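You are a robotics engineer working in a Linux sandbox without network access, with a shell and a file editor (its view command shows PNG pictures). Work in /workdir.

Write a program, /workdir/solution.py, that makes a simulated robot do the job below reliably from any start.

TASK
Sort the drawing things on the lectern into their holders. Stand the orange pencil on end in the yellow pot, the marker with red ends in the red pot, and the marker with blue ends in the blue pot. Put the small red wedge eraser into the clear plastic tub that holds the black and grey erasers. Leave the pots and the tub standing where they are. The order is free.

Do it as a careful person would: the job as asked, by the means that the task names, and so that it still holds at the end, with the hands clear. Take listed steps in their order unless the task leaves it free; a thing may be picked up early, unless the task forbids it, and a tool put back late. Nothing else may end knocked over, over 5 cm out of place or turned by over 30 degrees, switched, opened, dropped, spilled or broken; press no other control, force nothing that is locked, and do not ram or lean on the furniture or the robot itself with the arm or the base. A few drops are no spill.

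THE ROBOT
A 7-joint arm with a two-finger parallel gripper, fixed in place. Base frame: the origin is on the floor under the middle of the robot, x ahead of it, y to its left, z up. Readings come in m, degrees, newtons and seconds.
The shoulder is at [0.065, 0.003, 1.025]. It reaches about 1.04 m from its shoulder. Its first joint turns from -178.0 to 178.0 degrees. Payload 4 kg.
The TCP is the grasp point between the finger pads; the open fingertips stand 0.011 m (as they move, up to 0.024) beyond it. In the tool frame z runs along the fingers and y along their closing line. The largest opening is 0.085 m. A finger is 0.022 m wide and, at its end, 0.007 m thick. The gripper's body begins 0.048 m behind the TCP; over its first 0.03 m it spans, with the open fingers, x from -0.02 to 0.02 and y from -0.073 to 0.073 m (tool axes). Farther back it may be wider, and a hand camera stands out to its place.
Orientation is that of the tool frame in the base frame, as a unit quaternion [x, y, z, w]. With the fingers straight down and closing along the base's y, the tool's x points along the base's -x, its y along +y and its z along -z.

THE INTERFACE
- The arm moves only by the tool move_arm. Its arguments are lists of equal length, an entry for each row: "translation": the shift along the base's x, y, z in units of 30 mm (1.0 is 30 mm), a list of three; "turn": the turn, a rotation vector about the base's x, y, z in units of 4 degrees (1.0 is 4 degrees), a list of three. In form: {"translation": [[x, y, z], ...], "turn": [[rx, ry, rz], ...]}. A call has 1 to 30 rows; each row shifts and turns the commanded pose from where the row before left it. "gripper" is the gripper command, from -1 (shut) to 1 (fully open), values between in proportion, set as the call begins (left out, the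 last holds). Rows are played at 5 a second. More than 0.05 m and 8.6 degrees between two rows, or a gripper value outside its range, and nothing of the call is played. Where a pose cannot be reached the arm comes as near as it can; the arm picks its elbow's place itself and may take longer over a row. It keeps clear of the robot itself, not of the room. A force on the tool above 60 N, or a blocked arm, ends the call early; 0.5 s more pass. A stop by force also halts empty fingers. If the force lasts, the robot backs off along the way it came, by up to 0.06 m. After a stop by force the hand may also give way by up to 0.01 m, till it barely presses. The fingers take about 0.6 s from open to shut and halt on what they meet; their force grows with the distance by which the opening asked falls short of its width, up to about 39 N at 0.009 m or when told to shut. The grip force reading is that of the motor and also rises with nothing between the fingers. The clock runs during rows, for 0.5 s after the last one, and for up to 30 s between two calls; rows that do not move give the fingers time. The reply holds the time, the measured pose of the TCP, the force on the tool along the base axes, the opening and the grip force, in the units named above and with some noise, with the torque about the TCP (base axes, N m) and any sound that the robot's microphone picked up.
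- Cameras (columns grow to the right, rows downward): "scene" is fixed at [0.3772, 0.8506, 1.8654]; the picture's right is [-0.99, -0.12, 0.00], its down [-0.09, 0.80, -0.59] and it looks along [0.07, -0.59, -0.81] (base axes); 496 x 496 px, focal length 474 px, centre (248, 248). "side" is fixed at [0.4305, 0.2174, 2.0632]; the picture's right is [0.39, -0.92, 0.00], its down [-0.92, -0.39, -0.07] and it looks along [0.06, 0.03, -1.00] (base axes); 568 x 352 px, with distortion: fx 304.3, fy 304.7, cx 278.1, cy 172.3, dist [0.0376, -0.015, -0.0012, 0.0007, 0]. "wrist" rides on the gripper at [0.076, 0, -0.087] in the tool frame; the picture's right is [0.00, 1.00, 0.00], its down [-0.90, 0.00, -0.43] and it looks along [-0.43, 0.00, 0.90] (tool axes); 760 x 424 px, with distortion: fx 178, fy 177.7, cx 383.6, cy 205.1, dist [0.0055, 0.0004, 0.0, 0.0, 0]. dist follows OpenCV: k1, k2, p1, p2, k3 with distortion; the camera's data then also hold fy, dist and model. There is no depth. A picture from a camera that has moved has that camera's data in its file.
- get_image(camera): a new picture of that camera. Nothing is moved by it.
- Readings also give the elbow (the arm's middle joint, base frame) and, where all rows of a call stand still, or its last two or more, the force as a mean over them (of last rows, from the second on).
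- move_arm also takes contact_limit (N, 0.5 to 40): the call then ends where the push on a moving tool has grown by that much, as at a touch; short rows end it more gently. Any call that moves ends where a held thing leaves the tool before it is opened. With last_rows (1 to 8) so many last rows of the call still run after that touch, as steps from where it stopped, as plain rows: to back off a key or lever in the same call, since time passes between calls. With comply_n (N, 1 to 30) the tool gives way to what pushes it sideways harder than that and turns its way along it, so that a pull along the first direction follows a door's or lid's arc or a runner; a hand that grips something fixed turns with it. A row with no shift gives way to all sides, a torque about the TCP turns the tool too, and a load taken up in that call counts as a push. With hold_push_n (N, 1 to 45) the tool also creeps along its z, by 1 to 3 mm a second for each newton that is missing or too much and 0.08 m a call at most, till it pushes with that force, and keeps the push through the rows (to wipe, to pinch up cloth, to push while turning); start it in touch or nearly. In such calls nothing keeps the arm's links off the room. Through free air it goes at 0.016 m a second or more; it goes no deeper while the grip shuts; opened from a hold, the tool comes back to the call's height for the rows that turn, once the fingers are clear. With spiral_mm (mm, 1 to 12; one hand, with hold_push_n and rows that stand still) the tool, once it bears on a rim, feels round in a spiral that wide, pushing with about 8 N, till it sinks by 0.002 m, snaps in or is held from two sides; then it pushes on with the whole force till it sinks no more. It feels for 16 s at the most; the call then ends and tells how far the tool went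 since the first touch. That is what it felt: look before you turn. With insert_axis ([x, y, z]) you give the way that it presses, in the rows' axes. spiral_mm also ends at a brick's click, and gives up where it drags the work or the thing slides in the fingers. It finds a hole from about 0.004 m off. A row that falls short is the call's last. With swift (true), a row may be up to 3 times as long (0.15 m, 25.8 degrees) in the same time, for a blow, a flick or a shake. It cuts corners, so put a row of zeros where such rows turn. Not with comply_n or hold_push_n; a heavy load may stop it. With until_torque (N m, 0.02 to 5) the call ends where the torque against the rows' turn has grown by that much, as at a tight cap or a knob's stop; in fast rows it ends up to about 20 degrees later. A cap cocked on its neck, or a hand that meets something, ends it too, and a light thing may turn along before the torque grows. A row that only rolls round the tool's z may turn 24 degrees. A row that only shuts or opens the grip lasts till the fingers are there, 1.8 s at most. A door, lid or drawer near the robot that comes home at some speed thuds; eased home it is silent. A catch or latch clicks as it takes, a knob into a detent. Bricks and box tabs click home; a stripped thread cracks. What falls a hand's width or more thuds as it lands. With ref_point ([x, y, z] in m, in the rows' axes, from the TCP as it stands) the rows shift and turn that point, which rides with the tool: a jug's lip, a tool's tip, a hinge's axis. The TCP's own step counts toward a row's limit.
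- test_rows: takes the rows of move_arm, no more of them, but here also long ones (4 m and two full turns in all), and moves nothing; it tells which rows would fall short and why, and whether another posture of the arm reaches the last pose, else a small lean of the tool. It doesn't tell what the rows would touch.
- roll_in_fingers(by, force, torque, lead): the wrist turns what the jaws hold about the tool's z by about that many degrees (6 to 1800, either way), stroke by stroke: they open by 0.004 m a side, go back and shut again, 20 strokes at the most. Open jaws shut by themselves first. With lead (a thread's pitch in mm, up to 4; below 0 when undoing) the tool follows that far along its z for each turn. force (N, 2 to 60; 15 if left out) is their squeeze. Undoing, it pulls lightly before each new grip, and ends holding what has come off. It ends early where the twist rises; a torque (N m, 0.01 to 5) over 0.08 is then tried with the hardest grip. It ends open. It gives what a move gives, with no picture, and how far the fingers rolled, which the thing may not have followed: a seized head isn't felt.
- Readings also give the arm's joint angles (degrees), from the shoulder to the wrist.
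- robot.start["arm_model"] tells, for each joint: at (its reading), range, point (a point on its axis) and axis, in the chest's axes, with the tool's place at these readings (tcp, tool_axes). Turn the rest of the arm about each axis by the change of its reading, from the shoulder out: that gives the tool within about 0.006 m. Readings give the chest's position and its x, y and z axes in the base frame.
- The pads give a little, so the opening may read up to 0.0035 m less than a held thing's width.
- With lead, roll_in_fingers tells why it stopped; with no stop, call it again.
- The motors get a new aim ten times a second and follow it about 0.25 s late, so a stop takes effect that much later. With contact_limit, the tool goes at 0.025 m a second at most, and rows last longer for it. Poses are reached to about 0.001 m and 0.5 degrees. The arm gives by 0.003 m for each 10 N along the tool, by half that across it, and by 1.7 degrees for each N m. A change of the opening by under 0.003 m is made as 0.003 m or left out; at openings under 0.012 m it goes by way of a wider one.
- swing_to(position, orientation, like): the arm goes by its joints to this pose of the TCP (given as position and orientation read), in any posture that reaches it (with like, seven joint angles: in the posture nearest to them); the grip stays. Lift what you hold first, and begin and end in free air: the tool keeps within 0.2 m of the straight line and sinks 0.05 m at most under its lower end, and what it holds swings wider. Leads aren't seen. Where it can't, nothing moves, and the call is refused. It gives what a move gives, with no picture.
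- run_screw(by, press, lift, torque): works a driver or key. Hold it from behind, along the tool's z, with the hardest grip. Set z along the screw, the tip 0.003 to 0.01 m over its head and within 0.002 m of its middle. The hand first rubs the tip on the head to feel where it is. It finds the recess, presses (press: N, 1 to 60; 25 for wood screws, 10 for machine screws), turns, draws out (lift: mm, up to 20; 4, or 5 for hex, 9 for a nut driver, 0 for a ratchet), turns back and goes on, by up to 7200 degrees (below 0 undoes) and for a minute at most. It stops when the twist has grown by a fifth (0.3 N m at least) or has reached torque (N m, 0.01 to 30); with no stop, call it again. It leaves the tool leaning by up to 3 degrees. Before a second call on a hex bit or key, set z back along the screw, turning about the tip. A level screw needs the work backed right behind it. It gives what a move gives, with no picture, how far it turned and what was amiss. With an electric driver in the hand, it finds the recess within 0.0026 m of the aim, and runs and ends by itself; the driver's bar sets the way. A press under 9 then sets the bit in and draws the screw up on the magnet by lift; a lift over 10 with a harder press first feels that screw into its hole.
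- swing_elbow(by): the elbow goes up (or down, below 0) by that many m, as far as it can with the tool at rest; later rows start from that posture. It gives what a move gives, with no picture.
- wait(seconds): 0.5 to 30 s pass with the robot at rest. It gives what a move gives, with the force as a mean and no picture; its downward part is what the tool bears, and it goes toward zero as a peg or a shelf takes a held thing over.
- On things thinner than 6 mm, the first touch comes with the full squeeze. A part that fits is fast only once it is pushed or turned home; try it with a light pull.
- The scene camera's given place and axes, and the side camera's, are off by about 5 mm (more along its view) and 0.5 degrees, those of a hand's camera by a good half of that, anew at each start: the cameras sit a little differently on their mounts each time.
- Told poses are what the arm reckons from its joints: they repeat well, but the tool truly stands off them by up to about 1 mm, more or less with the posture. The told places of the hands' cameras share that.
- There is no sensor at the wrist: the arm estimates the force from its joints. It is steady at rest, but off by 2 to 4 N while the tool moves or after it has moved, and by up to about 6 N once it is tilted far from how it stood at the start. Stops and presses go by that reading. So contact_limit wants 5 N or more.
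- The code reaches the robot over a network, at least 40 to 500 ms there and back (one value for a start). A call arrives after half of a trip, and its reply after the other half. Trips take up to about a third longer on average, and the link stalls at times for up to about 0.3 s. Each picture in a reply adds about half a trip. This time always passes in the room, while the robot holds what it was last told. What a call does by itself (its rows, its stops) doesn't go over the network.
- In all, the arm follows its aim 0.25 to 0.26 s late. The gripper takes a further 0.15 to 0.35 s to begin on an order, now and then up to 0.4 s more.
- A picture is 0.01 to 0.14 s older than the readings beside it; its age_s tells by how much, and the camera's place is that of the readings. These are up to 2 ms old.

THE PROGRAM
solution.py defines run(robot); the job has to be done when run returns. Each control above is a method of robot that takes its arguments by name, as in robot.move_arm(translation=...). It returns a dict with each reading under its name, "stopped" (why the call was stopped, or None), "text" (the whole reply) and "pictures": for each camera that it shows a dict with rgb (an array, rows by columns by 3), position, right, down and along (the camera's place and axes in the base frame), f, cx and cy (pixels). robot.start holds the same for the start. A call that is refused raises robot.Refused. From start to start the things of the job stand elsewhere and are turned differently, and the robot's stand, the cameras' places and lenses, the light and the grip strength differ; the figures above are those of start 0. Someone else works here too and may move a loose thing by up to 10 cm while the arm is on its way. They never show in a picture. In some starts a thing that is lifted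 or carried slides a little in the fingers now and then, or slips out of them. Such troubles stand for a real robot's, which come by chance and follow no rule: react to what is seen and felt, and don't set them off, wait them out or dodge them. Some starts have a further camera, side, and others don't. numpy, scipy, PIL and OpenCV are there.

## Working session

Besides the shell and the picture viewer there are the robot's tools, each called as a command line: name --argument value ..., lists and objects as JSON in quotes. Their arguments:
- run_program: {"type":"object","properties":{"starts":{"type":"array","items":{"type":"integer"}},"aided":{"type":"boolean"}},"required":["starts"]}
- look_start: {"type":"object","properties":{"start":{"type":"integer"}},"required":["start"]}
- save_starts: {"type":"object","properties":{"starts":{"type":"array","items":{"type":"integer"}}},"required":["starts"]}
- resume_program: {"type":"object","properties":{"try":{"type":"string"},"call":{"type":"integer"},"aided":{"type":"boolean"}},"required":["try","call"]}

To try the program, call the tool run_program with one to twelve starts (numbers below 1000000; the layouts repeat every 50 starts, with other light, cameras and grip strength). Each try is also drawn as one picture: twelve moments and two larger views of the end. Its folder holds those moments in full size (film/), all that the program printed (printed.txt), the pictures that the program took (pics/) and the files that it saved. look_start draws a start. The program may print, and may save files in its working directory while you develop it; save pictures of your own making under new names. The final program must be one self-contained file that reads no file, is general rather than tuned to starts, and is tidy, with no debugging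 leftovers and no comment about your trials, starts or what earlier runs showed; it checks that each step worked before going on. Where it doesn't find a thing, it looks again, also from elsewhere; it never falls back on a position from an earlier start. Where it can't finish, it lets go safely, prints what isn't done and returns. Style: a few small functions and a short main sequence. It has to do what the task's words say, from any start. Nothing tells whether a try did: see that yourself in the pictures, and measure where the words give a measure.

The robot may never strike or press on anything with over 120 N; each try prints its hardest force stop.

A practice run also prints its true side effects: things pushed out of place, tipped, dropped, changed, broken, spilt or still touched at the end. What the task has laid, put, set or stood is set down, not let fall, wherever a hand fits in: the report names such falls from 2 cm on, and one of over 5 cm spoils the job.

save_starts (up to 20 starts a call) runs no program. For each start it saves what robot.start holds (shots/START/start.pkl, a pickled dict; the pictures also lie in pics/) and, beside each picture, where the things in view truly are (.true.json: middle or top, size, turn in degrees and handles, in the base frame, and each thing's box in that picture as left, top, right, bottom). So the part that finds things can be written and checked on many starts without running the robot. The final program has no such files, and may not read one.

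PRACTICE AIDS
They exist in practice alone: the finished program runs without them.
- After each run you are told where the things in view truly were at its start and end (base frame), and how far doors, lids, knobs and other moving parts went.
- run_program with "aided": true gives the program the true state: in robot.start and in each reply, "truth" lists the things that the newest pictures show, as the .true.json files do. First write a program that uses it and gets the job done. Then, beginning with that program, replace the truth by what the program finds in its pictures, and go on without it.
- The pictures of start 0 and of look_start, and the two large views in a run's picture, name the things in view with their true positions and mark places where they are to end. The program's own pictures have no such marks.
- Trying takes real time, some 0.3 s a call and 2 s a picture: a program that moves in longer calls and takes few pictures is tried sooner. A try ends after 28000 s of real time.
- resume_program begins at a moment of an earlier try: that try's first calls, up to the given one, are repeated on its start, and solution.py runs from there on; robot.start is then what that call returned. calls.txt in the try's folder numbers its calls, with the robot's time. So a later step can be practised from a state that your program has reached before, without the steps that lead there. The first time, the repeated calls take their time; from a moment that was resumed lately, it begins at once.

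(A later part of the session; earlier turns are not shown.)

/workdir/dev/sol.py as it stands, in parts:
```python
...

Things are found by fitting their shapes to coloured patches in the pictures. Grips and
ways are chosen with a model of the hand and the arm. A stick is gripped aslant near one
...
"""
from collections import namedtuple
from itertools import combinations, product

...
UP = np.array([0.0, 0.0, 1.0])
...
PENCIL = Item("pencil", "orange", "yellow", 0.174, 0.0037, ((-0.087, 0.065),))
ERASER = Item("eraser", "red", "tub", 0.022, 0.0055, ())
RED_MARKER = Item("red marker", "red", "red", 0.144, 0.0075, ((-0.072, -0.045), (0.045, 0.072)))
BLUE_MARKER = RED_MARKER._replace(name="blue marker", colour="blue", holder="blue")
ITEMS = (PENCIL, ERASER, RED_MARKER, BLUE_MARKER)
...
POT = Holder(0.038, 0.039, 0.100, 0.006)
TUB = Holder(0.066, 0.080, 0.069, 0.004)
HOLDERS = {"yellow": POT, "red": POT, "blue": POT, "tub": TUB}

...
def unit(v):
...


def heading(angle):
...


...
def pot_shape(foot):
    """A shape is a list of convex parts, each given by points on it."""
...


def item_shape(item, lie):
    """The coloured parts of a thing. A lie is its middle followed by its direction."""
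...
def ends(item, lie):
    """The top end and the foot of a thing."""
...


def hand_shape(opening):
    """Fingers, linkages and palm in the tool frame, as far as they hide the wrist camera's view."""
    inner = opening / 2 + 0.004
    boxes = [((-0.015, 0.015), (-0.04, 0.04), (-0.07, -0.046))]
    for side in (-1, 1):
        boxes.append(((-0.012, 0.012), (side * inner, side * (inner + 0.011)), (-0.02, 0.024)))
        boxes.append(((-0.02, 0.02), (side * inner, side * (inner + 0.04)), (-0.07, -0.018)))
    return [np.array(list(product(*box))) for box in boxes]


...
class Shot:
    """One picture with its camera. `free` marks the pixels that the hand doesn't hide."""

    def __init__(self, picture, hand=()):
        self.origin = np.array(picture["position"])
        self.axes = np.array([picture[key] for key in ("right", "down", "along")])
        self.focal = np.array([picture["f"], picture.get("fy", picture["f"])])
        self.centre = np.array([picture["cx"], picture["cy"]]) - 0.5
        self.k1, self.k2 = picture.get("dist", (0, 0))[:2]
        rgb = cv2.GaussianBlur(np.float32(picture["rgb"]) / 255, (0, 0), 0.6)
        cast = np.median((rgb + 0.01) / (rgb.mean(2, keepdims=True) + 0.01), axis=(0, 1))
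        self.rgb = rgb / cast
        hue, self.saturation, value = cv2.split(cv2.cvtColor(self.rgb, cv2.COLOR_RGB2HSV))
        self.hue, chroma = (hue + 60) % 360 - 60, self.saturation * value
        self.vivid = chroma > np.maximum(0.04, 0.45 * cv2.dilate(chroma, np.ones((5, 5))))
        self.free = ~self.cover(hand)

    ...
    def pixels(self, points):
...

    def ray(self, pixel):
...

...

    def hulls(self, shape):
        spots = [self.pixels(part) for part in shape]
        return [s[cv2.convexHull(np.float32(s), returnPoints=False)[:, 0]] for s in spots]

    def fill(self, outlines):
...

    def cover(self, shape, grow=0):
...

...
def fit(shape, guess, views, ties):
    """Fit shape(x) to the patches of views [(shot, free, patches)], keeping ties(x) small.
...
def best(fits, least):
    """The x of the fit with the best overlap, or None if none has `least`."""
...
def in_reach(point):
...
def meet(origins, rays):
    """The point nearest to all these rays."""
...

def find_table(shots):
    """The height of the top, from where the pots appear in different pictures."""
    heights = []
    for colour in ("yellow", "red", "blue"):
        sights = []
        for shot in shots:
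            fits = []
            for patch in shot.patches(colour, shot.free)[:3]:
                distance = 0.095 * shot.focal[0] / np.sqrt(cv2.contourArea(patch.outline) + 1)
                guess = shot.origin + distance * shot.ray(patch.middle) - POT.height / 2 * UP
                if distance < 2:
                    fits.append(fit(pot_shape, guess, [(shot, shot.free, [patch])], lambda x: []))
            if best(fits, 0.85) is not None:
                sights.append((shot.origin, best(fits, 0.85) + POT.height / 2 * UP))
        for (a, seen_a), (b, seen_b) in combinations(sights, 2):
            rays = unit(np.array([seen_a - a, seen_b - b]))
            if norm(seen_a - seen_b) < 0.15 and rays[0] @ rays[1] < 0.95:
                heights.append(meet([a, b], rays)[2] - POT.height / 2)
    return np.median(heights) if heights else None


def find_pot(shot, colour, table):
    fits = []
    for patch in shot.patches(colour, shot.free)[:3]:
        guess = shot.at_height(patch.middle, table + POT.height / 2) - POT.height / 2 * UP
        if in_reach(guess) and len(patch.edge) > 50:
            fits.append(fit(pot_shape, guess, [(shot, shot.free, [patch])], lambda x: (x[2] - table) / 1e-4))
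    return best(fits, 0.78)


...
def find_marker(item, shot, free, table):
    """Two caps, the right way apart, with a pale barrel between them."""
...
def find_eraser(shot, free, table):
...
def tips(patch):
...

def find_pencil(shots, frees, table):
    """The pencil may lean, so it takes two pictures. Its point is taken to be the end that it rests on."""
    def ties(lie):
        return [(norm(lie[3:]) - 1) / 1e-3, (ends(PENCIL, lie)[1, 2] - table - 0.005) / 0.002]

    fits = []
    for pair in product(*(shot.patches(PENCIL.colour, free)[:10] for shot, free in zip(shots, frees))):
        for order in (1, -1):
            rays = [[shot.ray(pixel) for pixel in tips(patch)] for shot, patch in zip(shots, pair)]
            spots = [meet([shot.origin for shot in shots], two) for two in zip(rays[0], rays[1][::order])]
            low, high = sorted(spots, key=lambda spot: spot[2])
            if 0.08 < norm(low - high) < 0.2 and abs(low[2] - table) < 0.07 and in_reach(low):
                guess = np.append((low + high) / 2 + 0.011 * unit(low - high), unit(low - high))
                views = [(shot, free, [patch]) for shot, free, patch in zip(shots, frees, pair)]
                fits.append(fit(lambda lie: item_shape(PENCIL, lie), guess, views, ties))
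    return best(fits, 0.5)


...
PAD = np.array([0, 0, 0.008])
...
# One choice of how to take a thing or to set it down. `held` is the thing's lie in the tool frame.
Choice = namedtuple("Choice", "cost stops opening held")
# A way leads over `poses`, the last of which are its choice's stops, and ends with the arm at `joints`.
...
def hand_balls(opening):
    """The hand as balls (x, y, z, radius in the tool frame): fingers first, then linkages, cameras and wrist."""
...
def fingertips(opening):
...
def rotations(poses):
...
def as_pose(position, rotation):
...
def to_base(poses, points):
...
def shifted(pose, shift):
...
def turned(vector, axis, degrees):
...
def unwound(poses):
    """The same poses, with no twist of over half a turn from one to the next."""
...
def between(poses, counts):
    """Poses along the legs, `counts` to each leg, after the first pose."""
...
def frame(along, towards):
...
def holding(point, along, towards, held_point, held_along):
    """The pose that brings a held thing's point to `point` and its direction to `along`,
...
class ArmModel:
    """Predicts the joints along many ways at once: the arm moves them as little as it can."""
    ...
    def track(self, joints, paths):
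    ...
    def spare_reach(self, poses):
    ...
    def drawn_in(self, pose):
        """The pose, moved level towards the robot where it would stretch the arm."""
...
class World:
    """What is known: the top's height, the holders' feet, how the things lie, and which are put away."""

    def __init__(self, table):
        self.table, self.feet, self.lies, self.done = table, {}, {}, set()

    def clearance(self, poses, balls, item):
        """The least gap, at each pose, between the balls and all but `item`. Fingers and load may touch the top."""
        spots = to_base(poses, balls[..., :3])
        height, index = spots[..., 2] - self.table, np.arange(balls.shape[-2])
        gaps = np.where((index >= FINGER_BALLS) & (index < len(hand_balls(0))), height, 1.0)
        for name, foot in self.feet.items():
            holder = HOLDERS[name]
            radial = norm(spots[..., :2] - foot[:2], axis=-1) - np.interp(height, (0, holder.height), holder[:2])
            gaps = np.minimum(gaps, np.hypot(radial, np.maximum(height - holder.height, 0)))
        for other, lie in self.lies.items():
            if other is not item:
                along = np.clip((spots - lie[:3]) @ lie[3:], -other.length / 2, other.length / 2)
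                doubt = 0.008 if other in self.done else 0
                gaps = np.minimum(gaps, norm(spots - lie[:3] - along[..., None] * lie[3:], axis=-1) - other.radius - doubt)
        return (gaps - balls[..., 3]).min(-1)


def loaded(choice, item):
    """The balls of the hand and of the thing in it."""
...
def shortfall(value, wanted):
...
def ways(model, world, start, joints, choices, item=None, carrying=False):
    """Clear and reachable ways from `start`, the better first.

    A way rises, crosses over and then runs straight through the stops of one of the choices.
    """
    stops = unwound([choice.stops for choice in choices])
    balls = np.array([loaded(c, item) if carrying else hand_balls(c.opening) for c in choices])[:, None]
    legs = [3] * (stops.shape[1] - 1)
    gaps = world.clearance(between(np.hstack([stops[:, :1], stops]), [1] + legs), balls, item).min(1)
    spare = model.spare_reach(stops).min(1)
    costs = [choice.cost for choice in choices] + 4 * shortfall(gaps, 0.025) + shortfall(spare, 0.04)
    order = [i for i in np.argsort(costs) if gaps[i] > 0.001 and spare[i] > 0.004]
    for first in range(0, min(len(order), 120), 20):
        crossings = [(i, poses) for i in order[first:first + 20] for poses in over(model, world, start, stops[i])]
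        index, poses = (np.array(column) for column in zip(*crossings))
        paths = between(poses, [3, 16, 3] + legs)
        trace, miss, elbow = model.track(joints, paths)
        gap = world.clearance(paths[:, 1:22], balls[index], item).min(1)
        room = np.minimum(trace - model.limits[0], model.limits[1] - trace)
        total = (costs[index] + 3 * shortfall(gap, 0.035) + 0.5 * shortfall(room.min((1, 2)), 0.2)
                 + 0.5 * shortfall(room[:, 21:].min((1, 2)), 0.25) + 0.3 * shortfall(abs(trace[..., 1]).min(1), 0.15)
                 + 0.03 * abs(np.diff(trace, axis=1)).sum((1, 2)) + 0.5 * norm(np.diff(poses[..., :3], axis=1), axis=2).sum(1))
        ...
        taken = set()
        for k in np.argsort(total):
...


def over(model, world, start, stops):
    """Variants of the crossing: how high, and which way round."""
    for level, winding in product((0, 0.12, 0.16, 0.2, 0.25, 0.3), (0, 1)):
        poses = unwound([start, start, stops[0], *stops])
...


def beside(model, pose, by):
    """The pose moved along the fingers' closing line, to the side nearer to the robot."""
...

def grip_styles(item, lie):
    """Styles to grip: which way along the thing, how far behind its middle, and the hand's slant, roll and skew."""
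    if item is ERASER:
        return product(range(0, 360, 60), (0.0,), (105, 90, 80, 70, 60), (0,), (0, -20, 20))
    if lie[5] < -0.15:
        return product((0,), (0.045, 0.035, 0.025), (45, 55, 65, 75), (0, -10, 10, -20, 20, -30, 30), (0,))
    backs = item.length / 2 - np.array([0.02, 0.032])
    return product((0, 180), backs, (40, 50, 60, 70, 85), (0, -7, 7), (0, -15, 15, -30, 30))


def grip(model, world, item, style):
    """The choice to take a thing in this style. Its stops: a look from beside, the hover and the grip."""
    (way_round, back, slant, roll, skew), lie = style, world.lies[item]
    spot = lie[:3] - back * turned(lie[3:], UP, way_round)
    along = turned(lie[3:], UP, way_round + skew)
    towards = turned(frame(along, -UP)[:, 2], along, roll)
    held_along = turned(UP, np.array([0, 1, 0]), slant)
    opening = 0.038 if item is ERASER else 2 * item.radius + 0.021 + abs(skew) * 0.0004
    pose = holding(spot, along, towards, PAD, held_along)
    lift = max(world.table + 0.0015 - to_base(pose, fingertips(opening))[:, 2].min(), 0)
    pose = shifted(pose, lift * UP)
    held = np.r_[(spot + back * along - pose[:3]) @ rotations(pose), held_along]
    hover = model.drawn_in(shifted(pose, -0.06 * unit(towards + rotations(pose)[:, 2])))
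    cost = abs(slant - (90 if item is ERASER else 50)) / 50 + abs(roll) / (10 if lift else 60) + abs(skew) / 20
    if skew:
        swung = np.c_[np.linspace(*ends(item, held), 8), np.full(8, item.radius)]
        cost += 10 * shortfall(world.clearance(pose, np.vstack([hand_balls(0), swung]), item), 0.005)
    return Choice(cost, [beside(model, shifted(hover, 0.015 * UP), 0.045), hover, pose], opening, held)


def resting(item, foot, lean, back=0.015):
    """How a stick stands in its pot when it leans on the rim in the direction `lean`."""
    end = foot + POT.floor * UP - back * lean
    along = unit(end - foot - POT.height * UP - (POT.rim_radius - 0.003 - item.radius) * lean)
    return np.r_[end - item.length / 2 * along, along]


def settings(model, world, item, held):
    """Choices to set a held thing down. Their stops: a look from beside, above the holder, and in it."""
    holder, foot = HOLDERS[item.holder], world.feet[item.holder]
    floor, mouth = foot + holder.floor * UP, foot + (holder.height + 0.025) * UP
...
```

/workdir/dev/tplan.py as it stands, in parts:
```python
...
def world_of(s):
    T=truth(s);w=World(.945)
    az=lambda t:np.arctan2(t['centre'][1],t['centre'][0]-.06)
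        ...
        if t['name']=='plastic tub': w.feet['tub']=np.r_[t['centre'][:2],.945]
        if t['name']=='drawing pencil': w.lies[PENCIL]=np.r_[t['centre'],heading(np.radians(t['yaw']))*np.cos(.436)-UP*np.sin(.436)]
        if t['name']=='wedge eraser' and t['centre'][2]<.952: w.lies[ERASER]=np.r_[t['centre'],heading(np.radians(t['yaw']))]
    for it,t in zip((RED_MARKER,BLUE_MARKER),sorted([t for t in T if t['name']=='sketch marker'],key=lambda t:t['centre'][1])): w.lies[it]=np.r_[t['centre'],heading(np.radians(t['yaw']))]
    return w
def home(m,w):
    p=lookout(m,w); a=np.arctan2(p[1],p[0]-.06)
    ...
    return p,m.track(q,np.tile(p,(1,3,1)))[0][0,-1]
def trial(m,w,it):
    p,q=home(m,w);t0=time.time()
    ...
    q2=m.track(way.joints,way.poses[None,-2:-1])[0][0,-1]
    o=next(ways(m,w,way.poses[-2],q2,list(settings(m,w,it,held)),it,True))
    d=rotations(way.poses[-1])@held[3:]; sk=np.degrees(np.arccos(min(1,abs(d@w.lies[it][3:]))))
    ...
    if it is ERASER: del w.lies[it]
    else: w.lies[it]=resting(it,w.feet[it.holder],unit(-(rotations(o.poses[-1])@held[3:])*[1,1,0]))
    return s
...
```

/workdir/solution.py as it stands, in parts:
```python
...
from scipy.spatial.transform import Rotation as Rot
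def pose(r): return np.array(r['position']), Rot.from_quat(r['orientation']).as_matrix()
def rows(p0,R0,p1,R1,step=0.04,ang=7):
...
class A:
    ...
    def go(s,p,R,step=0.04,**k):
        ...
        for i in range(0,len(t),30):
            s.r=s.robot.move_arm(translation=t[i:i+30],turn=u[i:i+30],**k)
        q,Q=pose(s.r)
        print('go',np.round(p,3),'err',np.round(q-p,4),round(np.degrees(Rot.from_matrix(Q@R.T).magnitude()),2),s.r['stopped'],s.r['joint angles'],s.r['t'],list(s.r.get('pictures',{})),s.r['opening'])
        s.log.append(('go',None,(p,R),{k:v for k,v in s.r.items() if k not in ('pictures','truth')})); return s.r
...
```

```bash
cd /workdir && python - <<'E'
s=open('dev/p1_see.py').read()
i=s.index('def find_table'); j=s.index('def find_pot(')
s=s[:i]+'''def gauge_pots(shot):
    """The feet of the pots by colour, their distance judged from their size alone."""
    feet = {}
    for colour in POTS:
        fits = []
        for patch in shot.patches(colour, shot.free)[:3]:
            distance = 0.095 * shot.focal[0] / np.sqrt(cv2.contourArea(patch.outline) + 1)
            guess = shot.origin + distance * shot.ray(patch.middle) - POT.height / 2 * UP
            if in_reach(guess) and shot.coloured(colour)[shot.fill([patch.outline])].mean() > 0.7:
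                fits.append(fit(pot_shape, guess, [(shot, shot.free, [patch])], lambda x: []))
        feet[colour] = best(fits, 0.85)
    return {colour: foot for colour, foot in feet.items() if foot is not None}


def find_table(shots):
    """A spot on the top amid the pots, from where they appear in different pictures."""
    spots, half = [], POT.height / 2 * UP
    for (a, feet_a), (b, feet_b) in combinations([(shot.origin, gauge_pots(shot)) for shot in shots], 2):
        for colour in feet_a.keys() & feet_b.keys():
            rays = unit(np.array([feet_a[colour] - a, feet_b[colour] - b]) + half)
            if norm(feet_a[colour] - feet_b[colour]) < 0.04 and rays[0] @ rays[1] < 0.95:
                spots.append(meet([a, b], rays) - half)
    return np.median(spots, axis=0) if spots else None


'''+s[j:]
i=s.index('def find_pencil')
s=s[:i]+'''def find_pencil(shots, table):
    """The pencil may lean, so it takes two pictures. Its point is taken to be the end that it rests on."""
    def ties(lie):
        return [(norm(lie[3:]) - 1) / 1e-3, (ends(PENCIL, lie)[1, 2] - table - 0.005) / 0.004]

    fits = []
    for pair in product(*(shot.patches(PENCIL.colour, shot.bare)[:10] for shot in shots)):
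        for order in (1, -1):
            rays = [[shot.ray(pixel) for pixel in tips(patch)] for shot, patch in zip(shots, pair)]
            spots = [meet([shot.origin for shot in shots], two) for two in zip(rays[0], rays[1][::order])]
            low, high = sorted(spots, key=lambda spot: spot[2])
            if 0.08 < norm(low - high) < 0.2 and abs(low[2] - table) < 0.07 and in_reach(low):
                guess = np.append((low + high) / 2 + 0.011 * unit(low - high), unit(low - high))
                views = [(shot, shot.bare, [patch]) for shot, patch in zip(shots, pair)]
                fits.append(fit(lambda lie: item_shape(PENCIL, lie), guess, views, ties))
    return best(fits, 0.5)


def find_tub(shots, near, span):
    """The tub has no colour: look for the edges of its rim and floor, as two rings one above the other."""
    step, score = 0.001, 0
    offsets = np.arange(-span - 0.085, span + 0.085 + step / 2, step)
    grid = near + np.stack([*np.meshgrid(offsets, offsets), np.zeros((len(offsets),) * 2)], axis=-1)
    x, y = np.meshgrid(*[np.arange(-85, 86) * step] * 2)
    for shot, (radius, height) in product(shots, ((TUB.rim_radius, TUB.height), (TUB.foot_radius, TUB.floor))):
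        where = np.float32(shot.pixels(grid + height * UP))
        grey = cv2.GaussianBlur(cv2.remap(np.log(shot.rgb.mean(2) + 0.05), where, None, cv2.INTER_LINEAR), (0, 0), 1)
        valid = cv2.erode(cv2.remap(np.float32(shot.free), where, None, cv2.INTER_NEAREST), np.ones((7, 7)))
        slope = cv2.Scharr(grey, -1, 1, 0) / 32 + 1j * cv2.Scharr(grey, -1, 0, 1) / 32
        edges = np.complex64(valid * slope ** 2 / (abs(slope) ** 2 + 0.012 ** 2))
        ring = np.exp(-((np.hypot(x, y) - radius) / 0.0015) ** 2)
        ring = np.complex64(ring * np.exp(2j * np.arctan2(y, x)) / ring.sum())
        score += sum(cv2.matchTemplate(part(edges), part(ring), cv2.TM_CCORR) for part in (np.real, np.imag))
    _, peak, _, (column, row) = cv2.minMaxLoc(score / (2 * len(shots)))
    return best([(grid[row + 85, column + 85], peak)], 0.24)


def resting(item, foot, lean, back):
    """How a stick stands in its pot when it leans on the rim towards `lean`, its foot `back` from the middle."""
    end = foot + POT.floor * UP - back * lean
    along = unit(end - foot - POT.height * UP - (POT.rim_radius - 0.003 - item.radius) * lean)
    return np.concatenate([end - item.length / 2 * along, along], axis=-1)


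def find_standing(item, shot, foot):
    """Try the ways that a stick can lean in its pot, for one with the right colours along its upper half."""
    leans = heading(np.radians(np.arange(0, 360, 3)))
    lies = np.vstack([resting(item, foot, leans, back) for back in np.linspace(-0.01, 0.03, 6)])
    marks = np.linspace(0.004 - item.length / 2, 0, 20)
    spots = lies[:, None, :3] + marks[:, None] * lies[:, None, 3:]
    depth = foot[2] + POT.height - spots[..., 2:]
    at_rim = spots + (shot.origin - spots) * depth / (shot.origin - spots)[..., 2:]
    in_view = shot.at(shot.free, spots) & ((depth[..., 0] < 0) | (norm((at_rim - foot)[..., :2], axis=-1) < 0.032))
    coloured = shot.coloured(item.colour)
    if item is PENCIL:
        aside = 0.011 * unit(np.cross(lies[:, None, 3:], shot.origin - spots))
        signs = [(shot.at(coloured, spots), in_view)] + [(~shot.at(coloured, spots + s * aside), in_view) for s in (-1, 1)]
    else:
        cap = marks < item.bands[0][1]
        signs = [(shot.at(coloured, spots), in_view & cap), (~shot.at(coloured, spots), in_view & ~cap)]
    scores = np.min([(right & counts).sum(1) / np.maximum(counts.sum(1), 5) for right, counts in signs], axis=0)
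    alike = lies[scores > scores.max() - 0.01]
    return best([(alike[np.argmin(norm(alike - alike.mean(0), axis=1))], scores.max())], 0.75)


def find_held(item, shot, pose, held):
    """How a stick lies in the tool frame now: it may have slid or swivelled between the pads."""
    def moved(x):
        swivel = Rotation.from_rotvec([0, x[3], 0])
        return np.r_[PAD + swivel.apply(held[:3] - PAD + x[0] * held[3:] + [0, x[1], x[2]]), swivel.apply(held[3:])]

    def shape(x):
        return [to_base(pose, part) for part in item_shape(item, moved(x))]

    slab = np.vstack([body(item, moved([slide, side, 0, swivel])) for slide, side, swivel
                      in product((-0.03, 0.04), (-0.004, 0.004), (-0.6, 0, 0.6))])
    free = shot.bare & shot.cover([to_base(pose, slab)])
    patches = shot.patches(item.colour, free)[:len(item.bands)]
    if not patches:
        return held
    x = best([fit(shape, np.zeros(4), [(shot, free, patches)], lambda x: x / (0.01, 0.003, 0.002, 0.15))], 0.6)
    return held if x is None else moved(x * [1, 0, 1, 1])
'''
s=s.replace('''def hand_shape(opening):''','''def body(item, lie):
    """Points round the whole of a thing."""
    return (ends(item, lie)[:, None] + item.radius * np.vstack([np.eye(3), -np.eye(3)])).reshape(-1, 3)


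def hand_shape(opening):''')
s=s.replace('''`free` marks the pixels that the hand doesn't hide."""''','''`free` marks the pixels clear of the hand, `bare` those clear of the pots too."""''')
s=s.replace("self.free = ~self.cover(hand)","self.free = self.bare = ~self.cover(hand)")
s=s.replace('''    def hulls(self, shape):''','''    def at(self, mask, points):
        u, v = np.moveaxis(np.int32(np.round(self.pixels(points))), -1, 0)
        return np.pad(mask, 1)[np.clip(v + 1, 0, mask.shape[0] + 1), np.clip(u + 1, 0, mask.shape[1] + 1)]

    def hulls(self, shape):''')
open('dev/p1_see.py','w').write(s)

s=open('dev/p0_head.py').read()
s=s.replace('''HOLDERS = {"yellow": POT, "red": POT, "blue": POT, "tub": TUB}''','''POTS = ("yellow", "red", "blue")
HOLDERS = {"tub": TUB, **dict.fromkeys(POTS, POT)}''')
open('dev/p0_head.py','w').write(s)

s=open('dev/p2_plan.py').read()
i=s.index('def grip_styles')
s=s[:i]+'''def grip_styles(item, lie):
    """Styles to grip: which way along the thing, how far behind its middle, and the hand's slant, roll and skew."""
    if item is ERASER:
        return product(range(0, 360, 60), (0.0,), (105, 90, 80, 70, 60), (0,), (0, -20, 20))
    if lie[5] < -0.15:
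        return product((0,), (0.045, 0.035, 0.025), (45, 55, 65, 75), (0, -10, 10, -20, 20, -30, 30), (0,))
    backs = item.length / 2 - np.array([0.02, 0.032])
    return product((0, 180), backs, (40, 50, 60, 70, 85), (0, -7, 7), (0, -15, 15, -30, 30))


def grip(model, world, item, style):
    """The choice to take a thing in this style. Its stops: a look from higher up, the hover and the grip."""
    (way_round, back, slant, roll, skew), lie = style, world.lies[item]
    spot = lie[:3] - back * turned(lie[3:], UP, way_round)
    along = turned(lie[3:], UP, way_round + skew)
    towards = turned(frame(along, -UP)[:, 2], along, roll)
    held_along = turned(UP, np.array([0, 1, 0]), slant)
    opening = 0.038 if item is ERASER else 2 * item.radius + 0.021 + abs(skew) * 0.0004
    pose = holding(spot, along, towards, PAD, held_along)
    lift = max(world.table + 0.0015 - to_base(pose, fingertips(opening))[:, 2].min(), 0)
    pose = shifted(pose, lift * UP)
    held = np.r_[(spot + back * along - pose[:3]) @ rotations(pose), held_along]
    hover = model.drawn_in(shifted(pose, -0.06 * unit(towards + rotations(pose)[:, 2])))
    look = beside(model, shifted(hover, max(world.table + 0.15 - hover[2], 0) * UP), 0.05 if item is PENCIL else 0)
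    cost = abs(slant - (90 if item is ERASER else 50)) / 50 + abs(roll) / (10 if lift else 60) + abs(skew) / 20
    if skew:
        swung = np.c_[np.linspace(*ends(item, held), 8), np.full(8, item.radius)]
        cost += 10 * shortfall(world.clearance(pose, np.vstack([hand_balls(0), swung]), item), 0.005)
    return Choice(cost + world.tried[item, style], [look, hover, pose], opening, held, style)


def setting_styles(item):
    """Styles to set down: where the fingers head, and how the thing leans above the holder and in it."""
    leans = ((0, 0), (-15, -15), (15, 15)) if item is ERASER else ((7, 7), (-7, -7), (-30, -7))
    return product(range(0, 360, 15), leans)


def setting(model, world, item, held, style):
    """The choice to set a held thing down in this style. Its stops: a look from beside, above the holder, and in it."""
    holder, foot = HOLDERS[item.holder], world.feet[item.holder]
    towards, leans = heading(np.radians(style[0])), np.radians(style[1])
    spots = foot + np.outer([holder.height + 0.033, holder.floor], UP)
    if item is ERASER:
        above, down = (holding(spot + item.radius * UP, np.cos(lean) * towards + np.sin(lean) * UP, -UP, held[:3], held[3:])
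                       for spot, lean in zip(spots, leans))
        cost, aside, opening = 2 * abs(leans[1]), 0.03, 0.029
    else:
        above, down = (holding(spot, -np.cos(lean) * UP - np.sin(lean) * towards, towards, ends(item, held)[1], held[3:])
                       for spot, lean in zip(spots, leans))
        top = foot + 0.06 * np.sign(leans[1]) * towards
        waiting = [norm((lie[:3] - top)[:2]) for other, lie in world.lies.items() if other not in world.done | {item}]
        cost = 1.2 * max(0.12 - leans[0], 0) + 3 * max(norm(down[3:5]) - 1.1, 0) + 5 * shortfall(np.array(waiting), 0.16).sum()
        aside, opening = 0.06, 2 * item.radius + 0.014
    stops = [beside(model, above, aside), model.drawn_in(above), down]
    return Choice(cost + world.tried[item, style], stops, opening, held, style)


def set_ways(model, world, start, joints, item, held):
    choices = [setting(model, world, item, held, style) for style in setting_styles(item)]
    return ways(model, world, start, joints, choices, item, carrying=True)


def pick_ways(model, world, start, joints, item):
    """Ways to a grip from which the holder can be reached as well, the better first."""
    found, choices = [], [grip(model, world, item, style) for style in grip_styles(item, world.lies[item])]
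    for way in islice(ways(model, world, start, joints, choices, item), 24):
        if len(found) >= 4 or (found and way.cost > min(found)[0] - 0.5):
            break
        joints_up = model.track(way.joints, way.poses[None, -2:-1])[0][0, -1]
        for onward in islice(set_ways(model, world, way.poses[-2], joints_up, item, way.choice.held), 1):
            found.append((way.cost + onward.cost, len(found), way))
    return [way for _, _, way in sorted(found)]


def lookout(model, world, turn, out):
    """A pose above the things, with the wrist camera looking down on them, and a good posture for it."""
    azimuth = np.arctan2(*(world.middle - model.shoulder)[1::-1]) + turn
    position = model.shoulder * [1, 1, 0] + (0.47 + out) * heading(azimuth) + (world.table + 0.28) * UP
    lean = 0.17 + 3 * max(out, 0)
    pose = holding(position, np.cos(lean) * heading(azimuth) + np.sin(lean) * UP, -UP, np.zeros(3), np.array([1.0, 0, 0]))
    return pose, model.track(np.r_[azimuth, np.radians([16, 0, 56, 0, 98, 0])], np.tile(pose, (1, 3, 1)))[0][0, -1]
'''
s=s.replace('"cost stops opening held")','"cost stops opening held style")')
s=s.replace('''    """What is known: the top's height, the holders' feet, how the things lie, and which are put away."""

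    def __init__(self, table):
        self.table, self.feet, self.lies, self.done = table, {}, {}, set()
''','''    """What is known: the top, the holders' feet, how the things lie, which are put away, and what has failed."""

    def __init__(self, middle):
        self.middle, self.table = middle, middle[2]
        self.feet, self.lies, self.done, self.tried = {}, {}, set(), Counter()
''')
s=s.replace('''        room = np.minimum(trace''','''        lowest = (to_base(paths[:, 2:19], balls[index, ..., :3])[..., 2] - balls[index, ..., 3]).min((1, 2)) - world.table
        room = np.minimum(trace''')
s=s.replace('''3 * shortfall(gap, 0.035) + 0.5 * shortfall(room.min((1, 2)), 0.2)
''','''3 * shortfall(gap, 0.035) + 20 * np.maximum(POT.height + 0.01 - lowest, 0)
                 + 0.5 * shortfall(room.min((1, 2)), 0.2)
''')
s=s.replace("(0, 0.12, 0.16, 0.2, 0.25, 0.3)","(0, 0.15, 0.2, 0.25, 0.3)")
open('dev/p2_plan.py','w').write(s)
s=open('dev/p0_head.py').read()
s=s.replace("from collections import namedtuple","from collections import Counter, namedtuple").replace("combinations, product","combinations, islice, product")
open('dev/p0_head.py','w').write(s)
E
cat > dev/p3_act.py <<'E'


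# ---------------------------------------------------------------- the arm

class Setback(Exception):
    """A step didn't work."""


class Arm:
    def __init__(self, robot):
        self.robot, self.state, self.model = robot, robot.start, ArmModel(robot.start)
        self.shots = []

    @property
    def pose(self):
        return as_pose(self.state["position"], Rotation.from_quat(self.state["orientation"]).as_matrix())

    @property
    def joints(self):
        return np.radians(self.state["joint angles"])

    def shot(self, picture):
        return Shot(picture, [to_base(self.pose, box) for box in hand_shape(self.state["opening"])])

    def look(self):
        self.shots = self.shots[-1:] + [self.shot(self.robot.get_image(camera="wrist")["pictures"]["wrist"])]
        return self.shots[-1]

    def rows(self, path):
        path = np.vstack([self.pose, path])
        tools = rotations(path)
        turns = Rotation.from_matrix(tools[1:] @ np.swapaxes(tools[:-1], 1, 2)).as_rotvec(degrees=True)
        return {"translation": (np.diff(path[:, :3], axis=0) / 0.03).tolist(), "turn": (turns / 4).tolist()}

    def can_follow(self, way):
        path = between(way.poses, [3, 16, 3] + [2] * (len(way.poses) - 4))
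        return not self.robot.test_rows(**self.rows(path)).get("would fall short")

    def move(self, poses, step=0.03, **options):
        """Go through the poses. Returns why the arm stopped early, or None."""
        poses = np.vstack([unwound([poses[0], self.pose])[1], poses])
        legs = np.diff(poses, axis=0)
        counts = np.maximum(norm(legs[:, :3], axis=1) / step, (norm(legs[:, 3:5], axis=1) + abs(legs[:, 5])) / 0.12)
        path = between(poses, np.int32(counts) + 1)
        for first in range(0, len(path), 30):
            self.state = self.robot.move_arm(**self.rows(path[first:first + 30]), **options)
            if self.state["stopped"]:
                return self.state["stopped"]
        return "a pose was out of reach" if norm(self.pose[:3] - path[-1, :3]) > 0.01 else None

    def go(self, poses, step=0.03, **options):
        why = self.move(poses, step, **options)
        if why:
            raise Setback(why)

    def feel_down(self, pose, beyond):
        """Go slowly to the pose and on downwards, till something bears. Returns how far above the pose that was."""
        near = shifted(pose, 0.012 * unit(self.pose[:3] - pose[:3]))
        if not self.move([near], 0.005, contact_limit=8):
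            self.move([pose, shifted(pose, -beyond * UP)], 0.002, contact_limit=6)
        return self.pose[2] - pose[2]

    def swing(self, pose, joints):
        orientation = Rotation.from_matrix(rotations(pose)).as_quat()
        self.state = self.robot.swing_to(position=pose[:3].tolist(), orientation=orientation.tolist(), like=np.degrees(joints).tolist())

    def fingers(self, opening):
        self.state = self.robot.move_arm(translation=[[0, 0, 0]], turn=[[0, 0, 0]], gripper=opening / 0.042 - 1)

    def holds(self, item):
        width = 0.02 if item is ERASER else 2 * item.radius
        return 0.4 * width < self.state["opening"] < width + 0.006


# ---------------------------------------------------------------- keeping track

def worth_taking(shot, new, old):
    """Whether a sighting is to replace what is known: a far and flat view only tells of a clear shift."""
    if new is None:
        return False
    sight = shot.origin - new[:3]
    blur = sight @ sight / max(sight[2], 1e-3)
    return blur < 0.8 or (blur < 2 and (old is None or norm(new[:3] - old[:3]) > 0.03))


def same_way_round(item, lie, old):
    """Of the lies that look the same, the one nearest to the old one."""
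    turns = (0, 120, 240) if item is ERASER else (0, 180) if abs(lie[5]) < 0.15 else (0,)
    return lie if old is None else max((np.r_[lie[:3], turned(lie[3:], UP, t)] for t in turns), key=lambda x: x[3:] @ old[3:])


def find_holders(shots, world):
    shot, table = shots[-1], world.table
    feet = {colour: find_pot(shot, colour, table) for colour in POTS}
    if "tub" in world.feet:
        feet["tub"] = find_tub([shot], np.append(world.feet["tub"][:2], table), 0.12)
    else:
        feet["tub"] = find_tub(shots, np.append(world.middle[:2], table), 0.5)
    feet = {name: foot for name, foot in feet.items() if worth_taking(shot, foot, world.feet.get(name))}
    world.feet.update(feet)
    shot.bare = shot.free & ~shot.cover([pot_shape(world.feet[c])[0] for c in POTS if c in world.feet], 2)
    return set(feet)


def find_item(shots, world, item):
    """How a thing lies, or None, and whether that is in its holder."""
    shot, foot = shots[-1], world.feet.get(item.holder)
    if item is ERASER:
        caps = [body(RED_MARKER, world.lies[RED_MARKER])] if RED_MARKER in world.lies else []
        lie = find_eraser(shot, shot.bare & ~shot.cover(caps, 3), world.table)
        return lie, lie is not None and foot is not None and norm((lie[:3] - foot)[:2]) < TUB.foot_radius
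    lie = None if foot is None else find_standing(item, shot, foot)
    if lie is not None:
        return lie, True
    if item is PENCIL:
        apart = len(shots) == 2 and norm(shots[0].origin - shot.origin) > 0.03
        return find_pencil(shots, world.table) if apart else None, False
    return find_marker(item, shot, shot.bare, world.table), False


def observe(arm, world, items=ITEMS):
    """Take a picture and bring the holders and these things up to date. Returns what was seen well."""
    shot = arm.look()
    seen = find_holders(arm.shots, world)
    for item in sorted(items, key=lambda item: item is ERASER):
        lie, put_away = find_item(arm.shots, world, item)
        if worth_taking(shot, lie, world.lies.get(item)):
            world.lies[item] = lie if put_away else same_way_round(item, lie, world.lies.get(item))
            world.done = world.done | {item} if put_away else world.done - {item}
            seen.add(item)
    return seen


def go_to_lookout(arm, world, turn, out):
    pose, posture = lookout(arm.model, world, turn, out)
    choices = [Choice(0, [pose], arm.state["opening"], None, None)]
    way = next(filter(arm.can_follow, ways(arm.model, world, arm.pose, arm.joints, choices)), None)
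    if way:
        arm.go(way.poses[1:], 0.04)
    elif arm.pose[2] < pose[2] - 0.03:
        arm.move([arm.model.drawn_in(shifted(arm.pose, (pose[2] - arm.pose[2]) * UP))], contact_limit=10)
    if not way or abs(arm.joints - posture).max() > 0.5:
        arm.swing(pose, posture)


def search(arm, world, wanted):
    """Look from one lookout after another till all that is wanted has been seen. Returns what hasn't."""
    for turn, out in ((0, 0), (0.35, 0.05), (-0.35, 0.05), (0, 0.13), (0.5, 0.13), (-0.6, -0.1), (0.6, -0.1)):
        if wanted:
            go_to_lookout(arm, world, turn, out)
            wanted = wanted - observe(arm, world)
    return wanted


def survey(arm):
    """Find the top from the pots: roughly in the first pictures, then exactly from two lookouts."""
    shots = {name: arm.shot(p) if name == "wrist" else Shot(p) for name, p in arm.robot.start["pictures"].items()}
    feet = [foot for shot in shots.values() for foot in gauge_pots(shot).values()]
    world, shots = World(np.median(feet, axis=0) if feet else arm.pose[:3] - 0.28 * UP), []
    for turn in (0.25, -0.25, 0.7, -0.7, 1.2, -1.2):
        pose, posture = lookout(arm.model, world, turn, 0)
        if not shots or arm.move([pose], 0.04):
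            arm.swing(pose, posture)
        shots.append(arm.look())
        middle = find_table(shots)
        if middle is not None:
            world = World(middle)
            for count in range(1, len(shots) + 1):
                find_holders(shots[:count][-2:], world)
            return world
    raise Setback("the pots weren't found")


# ---------------------------------------------------------------- the job

def approach(arm, world, item, plan, look_again):
    """Go to the stop before the last of a planned way. Returns its choice, as corrected by a look at each stop.

    Where a look shows that things have moved, the way is planned anew.
    """
    for _ in range(4):
        way = next(filter(arm.can_follow, islice(plan(), 8)), None)
        if way is None:
            raise Setback("no clear way")
        choice = way.choice
        for stop in (0, 1):
            arm.go(way.poses[1:4] if stop == 0 else [choice.stops[1]])
            before, (choice, balls) = choice, look_again(choice, stop)
            rest = between(unwound([arm.pose, *choice.stops[1:]]), [3, 4])
            if (norm((choice.stops[2] - before.stops[2]) * [1, 1, 1, 0.1, 0.1, 0]) > 0.03
                    or world.clearance(rest, balls, item).min() < 0 or arm.model.spare_reach(rest[-1]) < 0.002):
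                break
        else:
            return choice
    raise Setback("things keep moving")


def take(arm, world, item):
    """Grip a thing and lift it. Returns the choice that was used."""
    def look_again(choice, stop):
        if item not in observe(arm, world):
            raise Setback("it is no longer seen")
        if stop == 0:
            arm.fingers(choice.opening)
        return grip(arm.model, world, item, choice.style), hand_balls(choice.opening)

    choice = approach(arm, world, item, lambda: pick_ways(arm.model, world, arm.pose, arm.joints, item), look_again)
    _, hover, pose = choice.stops
    on_table = to_base(pose, fingertips(choice.opening))[:, 2].min() < world.table + 0.003
    arm.go([hover])
    above = arm.feel_down(pose, 0.012 if on_table else 0)
    if above < (0.009 if on_table else 0.004):
        if on_table:
            arm.go([shifted(arm.pose, 0.002 * UP)])
        arm.fingers(0)
    if arm.holds(item):
        world.table += above + 0.0015 if on_table and above > -0.011 else 0
        arm.move([shifted(arm.pose, 0.01 * UP), hover], 0.015)
    if not arm.holds(item):
        world.tried[item, choice.style] += 1
        arm.fingers(choice.opening)
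        arm.move([hover], 0.015)
        raise Setback("the grip missed")
    del world.lies[item]
    return choice


def set_down(arm, world, item, held):
    """Lower the held thing till its holder bears it, let go and draw back."""
    def look_again(choice, stop):
        nonlocal held
        if not arm.holds(item):
            raise Setback("it slipped out")
        if item.holder not in observe(arm, world, []) and stop == 0:
            raise Setback("its holder isn't seen")
        if item is not ERASER:
            held = find_held(item, arm.shots[-1], arm.pose, held)
        choice = setting(arm.model, world, item, held, choice.style)
        return choice, loaded(choice, item)

    choice = approach(arm, world, item, lambda: set_ways(arm.model, world, arm.pose, arm.joints, item, held), look_again)
    look, above, down = choice.stops
    arm.go([above])
    if arm.feel_down(down, 0.025) > (0.016 if item is ERASER else 0.03):
        world.tried[item, choice.style] += 1
        arm.go([above])
        raise Setback("it met something above the holder's floor")
    arm.go([shifted(arm.pose, 0.001 * UP)])
    arm.fingers(choice.opening)
    arm.go([above, look], 0.015)
    observe(arm, world, [item])


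def put_back(arm, world, item, choice):
    """Lay a thing that is still held down where it was taken."""
    choice = choice._replace(stops=[shifted(stop, 0.008 * UP) for stop in choice.stops])
    for way in islice(ways(arm.model, world, arm.pose, arm.joints, [choice], item, carrying=True), 1):
        arm.move(way.poses[1:-1])
    hover = arm.pose
    arm.feel_down(shifted(hover, (choice.stops[2] - choice.stops[1])[:3]), hover[2] - world.table)
    arm.fingers(choice.opening)
    arm.move([hover], 0.015)


def put_away(arm, world, item):
    if search(arm, world, {item, item.holder}):
        raise Setback("it or its holder wasn't found")
    if item in world.done:
        return
    choice = take(arm, world, item)
    for _ in range(3):
        try:
            return set_down(arm, world, item, choice.held)
        except (Setback, arm.robot.Refused) as why:
            print(f"{item.name}: {why}")
            if not arm.holds(item):
                return
    put_back(arm, world, item, choice)


def run(robot):
    arm = Arm(robot)
    try:
        world = survey(arm)
    except (Setback, robot.Refused) as why:
        print(f"Nothing is done: {why}")
        return
    for _ in range(2):
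        for item, _ in product(ITEMS, range(3)):
            try:
                if item not in world.done:
                    put_away(arm, world, item)
            except (Setback, robot.Refused) as why:
                print(f"{item.name}: {why}")
        world.done -= search(arm, world, set(ITEMS))
        if world.done == set(ITEMS):
            return
    print("Not done:", ", ".join(item.name for item in ITEMS if item not in world.done))
E
cat > dev/p4_debug.py <<'E'


# ---- debugging
import pickle as _pk, time as _tm
np.set_printoptions(precision=4, suppress=True, linewidth=200)
_LOG=[]; _T={}
def _truth(r):
    if r.get('truth'): _T['t']=r['truth']
def _err(name,x,dz=0):
    c=[np.array(t['centre'])-x[:3]-[0,0,dz] for t in _T.get('t',[]) if t['name']==name]
    return np.round(min(c,key=norm)*1000).astype(int) if c else np.round(x[:3],3)
_NAME={'pencil':'drawing pencil','eraser':'wedge eraser','red marker':'sketch marker','blue marker':'sketch marker'}
def _look(self):
    r=self.robot.get_image(camera='wrist'); _truth(r); p=r['pictures']['wrist']
    _LOG.append(dict(picture={k:v for k,v in p.items() if k!='rgb'},pose=self.pose,opening=self.state['opening'],truth=r.get('truth')))
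    _pk.dump(_LOG,open('log.pkl','wb'))
    self.shots=self.shots[-1:]+[self.shot(p)]
    return self.shots[-1]
Arm.look=_look
_observe=observe
def observe(arm,world,items=ITEMS):
    seen=_observe(arm,world,items)
    _LOG[-1].update(feet=dict(world.feet),lies={k.name:v for k,v in world.lies.items()},table=world.table,items=[i.name for i in items]); _pk.dump(_LOG,open('log.pkl','wb'))
    print(f'  pic{len(_LOG)-1} t{arm.state["t"]:.0f} z{world.table:.4f}',*[f'{n[:3]}{_err("plastic tub" if n=="tub" else "brush pot",world.feet[n],.034 if n=="tub" else .05)}' for n in HOLDERS if n in seen],
          *[f'{i.name[:3].upper()}{"*" if i in world.done else ""}{_err(_NAME[i.name],world.lies[i])}' for i in ITEMS if i in seen])
    return seen
_find_held=find_held
def find_held(item,shot,pose,held):
    h=_find_held(item,shot,pose,held); _LOG[-1].update(held=held,item=item.name)
    print('  held',held,'->',h if h is not held else 'SAME','err',_err(_NAME[item.name],to_base(pose,h[None,:3])[0]))
    return h
def _wrap(name):
    f=getattr(Arm,name)
    def g(self,*a,**k):
        r=f(self,*a,**k); s=self.state
        if name=='move' and not r and 'contact_limit' not in k: return r
        if name=='can_follow':
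            print('  way',r,f'{a[0].cost:.2f}',a[0].choice.style) if a[0].choice.style or not r else None
        else: print(' ',name,r,f't{s["t"]:.0f}',s['position'],s['ft_force'],s['opening'],s['joint angles'])
        return r
    setattr(Arm,name,g)
for _n in('move','feel_down','swing','fingers','can_follow'): _wrap(_n)
_put_away=put_away
def put_away(arm,world,item):
    print('==',item.name); return _put_away(arm,world,item)
E
cat > dev/mk.sh <<'E'
cd /workdir; cat dev/p0_head.py dev/p1_see.py dev/p2_plan.py dev/p3_act.py > dev/sol.py
if [ "$1" = clean ]; then cp dev/sol.py solution.py; else cat dev/sol.py dev/p4_debug.py > solution.py; fi
python -c "import solution"
E
sh dev/mk.sh
python - <<'E'
s=open('/workdir/dev/tplan.py').read()
s=s.replace("w=World(.945)","w=World(np.array([0,0,.945]))").replace("    return w\n","    w.middle=np.median([w.feet[c] for c in POTS],axis=0)\n    return w\n")
i=s.index('def home');j=s.index('def trial')
s=s[:i]+"def home(m,w): return lookout(m,w,0,0)\n"+s[j:]
s=s.replace("next(ways(m,w,way.poses[-2],q2,list(settings(m,w,it,held)),it,True))","next(set_ways(m,w,way.poses[-2],q2,it,held))").replace("*[1,1,0]))","*[1,1,0]),.015)")
open('/workdir/dev/tplan.py','w').write(s)
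E
export OMP_NUM_THREADS=1; python dev/tplan.py 0 > dev/o0 2>&1 & python dev/tplan.py 1 > dev/o1 2>&1; wait; cat dev/o0 dev/o1 | sort -n
```

```text
 0|pen c1.5+2.1 b 55 r  0 k 0 g16 t62 g14 1s|era c0.5+0.3 b 80 r  0 k60 g26 t10 g22 1s|red c0.8+0.9 b 60 r -0 k 0 g34 t53 g20 1s|blu c2.5+1.4 b 70 r  7 k 0 g12 t63 g14 1s
 1|pen c1.1+1.3 b 65 r  0 k 0 g16 t58 g18 1s|era c0.2+0.4 b 90 r  0 k 0 g35 t 0 g23 1s|red c0.5+1.9 b 50 r  0 k 0 g30 t43 g20 1s|blu c0.4+0.7 b 50 r -0 k 0 g30 t43 g20 1s
 2|pen c1.3+2.1 b 75 r  9 k 0 g18 t68 g11 1s|era c0.5+0.5 b 80 r  0 k 0 g29 t10 g22 1s|red c0.8+2.8 b 60 r -0 k 0 g34 t53 g20 1s|blu c3.4+1.1 b 40 r -7 k15 g14 t33 g20 1s
 3|pen c1.3+2.2 b 75 r  9 k 0 g18 t68 g11 1s|era c0.5+0.6 b 80 r  0 k 0 g33 t10 g22 1s|red c0.6+1.0 b 50 r -0 k 0 g30 t43 g20 1s|blu c0.5+0.6 b 60 r  0 k 0 g34 t53 g20 1s
 4|pen c1.1+1.5 b 65 r  0 k 0 g16 t58 g18 1s|era c0.7+0.5 b 80 r  0 k60 g18 t10 g22 1s|red c1.0+1.0 b 70 r  0 k 0 g36 t63 g20 1s|blu c0.4+0.7 b 50 r -0 k 0 g30 t43 g20 1s
 5|pen c1.2+1.7 b 65 r  0 k 0 g16 t58 g18 1s|era c0.2+0.4 b 90 r  0 k60 g32 t 0 g23 1s|red c1.0+0.9 b 70 r  0 k 0 g24 t63 g20 1s|blu c4.1+1.5 b 70 r  7 k 0 g 7 t63 g14 1s
 6|pen c1.2+1.6 b 65 r  0 k 0 g16 t58 g18 1s|era c0.6+0.5 b 90 r  0 k60 g21 t 0 g23 1s|red c0.5+0.9 b 50 r -0 k 0 g30 t43 g20 1s|blu c0.4+0.7 b 50 r -0 k 0 g30 t43 g20 1s
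 7|pen c1.2+1.7 b 65 r  0 k 0 g16 t58 g18 1s|era c0.2+0.4 b 90 r  0 k 0 g27 t 0 g23 1s|red c0.6+1.0 b 50 r  0 k 0 g30 t43 g20 1s|blu c0.3+0.7 b 50 r  0 k 0 g30 t43 g20 1s
 8|pen c0.9+2.0 b 55 r  0 k 0 g16 t62 g14 1s|era c0.5+0.4 b105 r  0 k60 g30 t15 g20 1s|red c0.8+1.0 b 60 r  0 k 0 g34 t53 g20 1s|blu c1.9+1.1 b 50 r -0 k30 g22 t43 g20 1s
 9|pen c1.3+2.2 b 75 r  9 k 0 g18 t68 g11 1s|era c0.6+0.7 b105 r  0 k60 g22 t15 g20 1s|red c0.3+0.6 b 50 r -0 k 0 g30 t43 g20 1s|blu c1.6+0.7 b 40 r -0 k15 g25 t33 g20 1s
10|pen c1.2+1.7 b 65 r  0 k 0 g16 t58 g18 1s|era c0.3+0.4 b 90 r  0 k60 g21 t 0 g23 1s|red c0.7+0.6 b 70 r  0 k 0 g31 t63 g20 1s|blu c0.4+0.8 b 50 r  0 k 0 g30 t43 g20 1s
11|pen c1.5+2.2 b 55 r  0 k 0 g16 t62 g14 1s|era c2.1+1.5 b 90 r  0 k 0 g13 t 0 g23 1s|red c0.3+0.7 b 50 r  0 k 0 g30 t43 g20 1s|blu c0.4+0.9 b 50 r -0 k 0 g30 t43 g20 1s
12|pen c1.3+2.3 b 75 r  9 k 0 g18 t68 g11 1s|era c0.2+1.0 b 90 r  0 k60 g35 t 0 g23 1s|red c0.6+0.9 b 50 r  0 k 0 g30 t43 g20 1s|blu c0.3+0.7 b 50 r  0 k 0 g30 t43 g20 1s
13|pen c1.5+2.4 b 55 r  0 k 0 g16 t62 g14 1s|era c2.0+0.5 b 80 r -0 k60 g10 t10 g22 1s|red c1.2+1.2 b 70 r  0 k 0 g36 t63 g20 1s|blu c0.5+0.8 b 60 r -0 k 0 g34 t53 g20 1s
14|pen c1.2+1.7 b 65 r  0 k 0 g16 t58 g18 1s|era c2.1+0.8 b 70 r  0 k20 g16 t20 g18 1s|red c0.7+0.9 b 50 r -0 k 0 g30 t43 g20 1s|blu c1.6+0.8 b 50 r -0 k15 g30 t43 g20 1s
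15|pen c1.3+2.2 b 75 r  9 k 0 g18 t68 g11 1s|era c0.3+1.0 b 90 r  0 k60 g35 t 0 g23 1s|red c0.8+1.0 b 60 r  0 k 0 g34 t53 g20 1s|blu c1.2+1.7 b 85 r -0 k 0 g20 t78 g20 1s
16|pen c1.2+1.6 b 65 r  0 k 0 g16 t58 g18 1s|era c0.8+0.4 b 90 r  0 k60 g16 t 0 g23 1s|red c1.1+1.2 b 70 r  0 k 0 g36 t63 g20 1s|blu c0.5+0.6 b 60 r  0 k 0 g34 t53 g20 1s
17|pen c1.2+1.8 b 65 r  0 k 0 g16 t58 g18 1s|era c0.6+0.4 b105 r -0 k 0 g25 t15 g20 1s|red c1.0+0.7 b 70 r -0 k 0 g25 t63 g20 1s|blu c1.0+0.7 b 40 r  0 k 0 g25 t33 g20 1s
18|pen c1.2+1.3 b 65 r  0 k 0 g16 t58 g18 1s|era c0.5+0.6 b 80 r -0 k60 g25 t10 g22 1s|red c0.7+0.7 b 70 r -0 k 0 g36 t63 g20 1s|blu c0.4+1.6 b 50 r  0 k 0 g30 t57 g14 1s
19|pen c1.2+1.4 b 65 r  0 k 0 g16 t58 g18 1s|era c0.8+0.6 b 70 r -0 k60 g24 t20 g18 1s|red c0.5+1.4 b 60 r  0 k 0 g34 t53 g20 1s|blu c1.9+0.7 b 50 r  0 k30 g21 t43 g20 1s
20|pen c1.1+1.3 b 65 r  0 k 0 g16 t58 g18 1s|era c0.4+0.4 b 80 r  0 k 0 g28 t10 g22 1s|red c0.6+1.3 b 60 r  0 k 0 g34 t53 g20 1s|blu c0.4+0.6 b 50 r -0 k 0 g30 t43 g20 1s
21|pen c1.1+1.4 b 65 r  0 k 0 g16 t58 g18 1s|era c0.2+0.7 b 90 r  0 k 0 g35 t 0 g23 1s|red c0.8+1.1 b 60 r  0 k 0 g34 t53 g20 1s|blu c0.5+0.7 b 60 r -0 k 0 g34 t53 g20 1s
22|pen c0.9+2.4 b 55 r  0 k 0 g16 t62 g14 1s|era c0.5+0.4 b 80 r  0 k 0 g23 t10 g22 1s|red c0.7+0.9 b 70 r  0 k 0 g36 t63 g20 1s|blu c0.5+0.7 b 60 r  0 k 0 g34 t53 g20 1s
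23|pen c1.2+1.7 b 65 r  0 k 0 g16 t58 g18 1s|era c0.2+0.4 b 90 r  0 k60 g28 t 0 g23 1s|red c0.6+0.9 b 50 r -0 k 0 g29 t43 g20 1s|blu c0.3+0.7 b 50 r  0 k 0 g30 t43 g20 1s
24|pen c1.5+2.3 b 55 r  0 k 0 g16 t62 g14 1s|era c0.7+0.4 b 80 r -0 k60 g20 t10 g22 1s|red c2.4+1.4 b 85 r  7 k 0 g14 t78 g20 1s|blu c1.9+1.6 b 40 r -0 k15 g25 t47 g14 1s
25|pen c2.2+1.1 b 75 r  9 k 0 g15 t68 g18 1s|era c0.4+1.0 b 80 r  0 k60 g37 t10 g22 1s|red c0.3+1.1 b 50 r  0 k 0 g30 t43 g20 1s|blu c0.4+0.7 b 50 r -0 k 0 g29 t43 g20 1s
26|pen c1.3+2.3 b 75 r  9 k 0 g18 t68 g11 1s|era c0.2+1.0 b 90 r  0 k 0 g35 t 0 g23 1s|red c0.7+1.0 b 50 r  0 k 0 g30 t43 g20 1s|blu c0.5+0.7 b 60 r -0 k 0 g34 t53 g20 1s
27|pen c1.2+2.0 b 65 r  0 k 0 g16 t58 g18 1s|era c0.2+0.3 b 90 r  0 k60 g35 t 0 g23 1s|red c1.0+1.4 b 85 r -0 k 0 g22 t78 g20 1s|blu c0.3+0.7 b 50 r -0 k 0 g30 t43 g20 1s
28|pen c1.2+1.5 b 65 r  0 k 0 g16 t58 g18 1s|era c0.4+0.3 b 90 r  0 k60 g21 t 0 g23 1s|red c0.3+0.6 b 50 r  0 k 0 g30 t43 g20 1s|blu c0.3+0.7 b 50 r  0 k 0 g30 t43 g20 1s
29|pen c1.2+1.8 b 65 r  0 k 0 g16 t58 g18 1s|era c0.2+0.4 b 90 r  0 k 0 g35 t 0 g23 1s|red c0.3+0.6 b 50 r  0 k 0 g30 t43 g20 1s|blu c0.3+0.7 b 50 r -0 k 0 g30 t43 g20 1s
```

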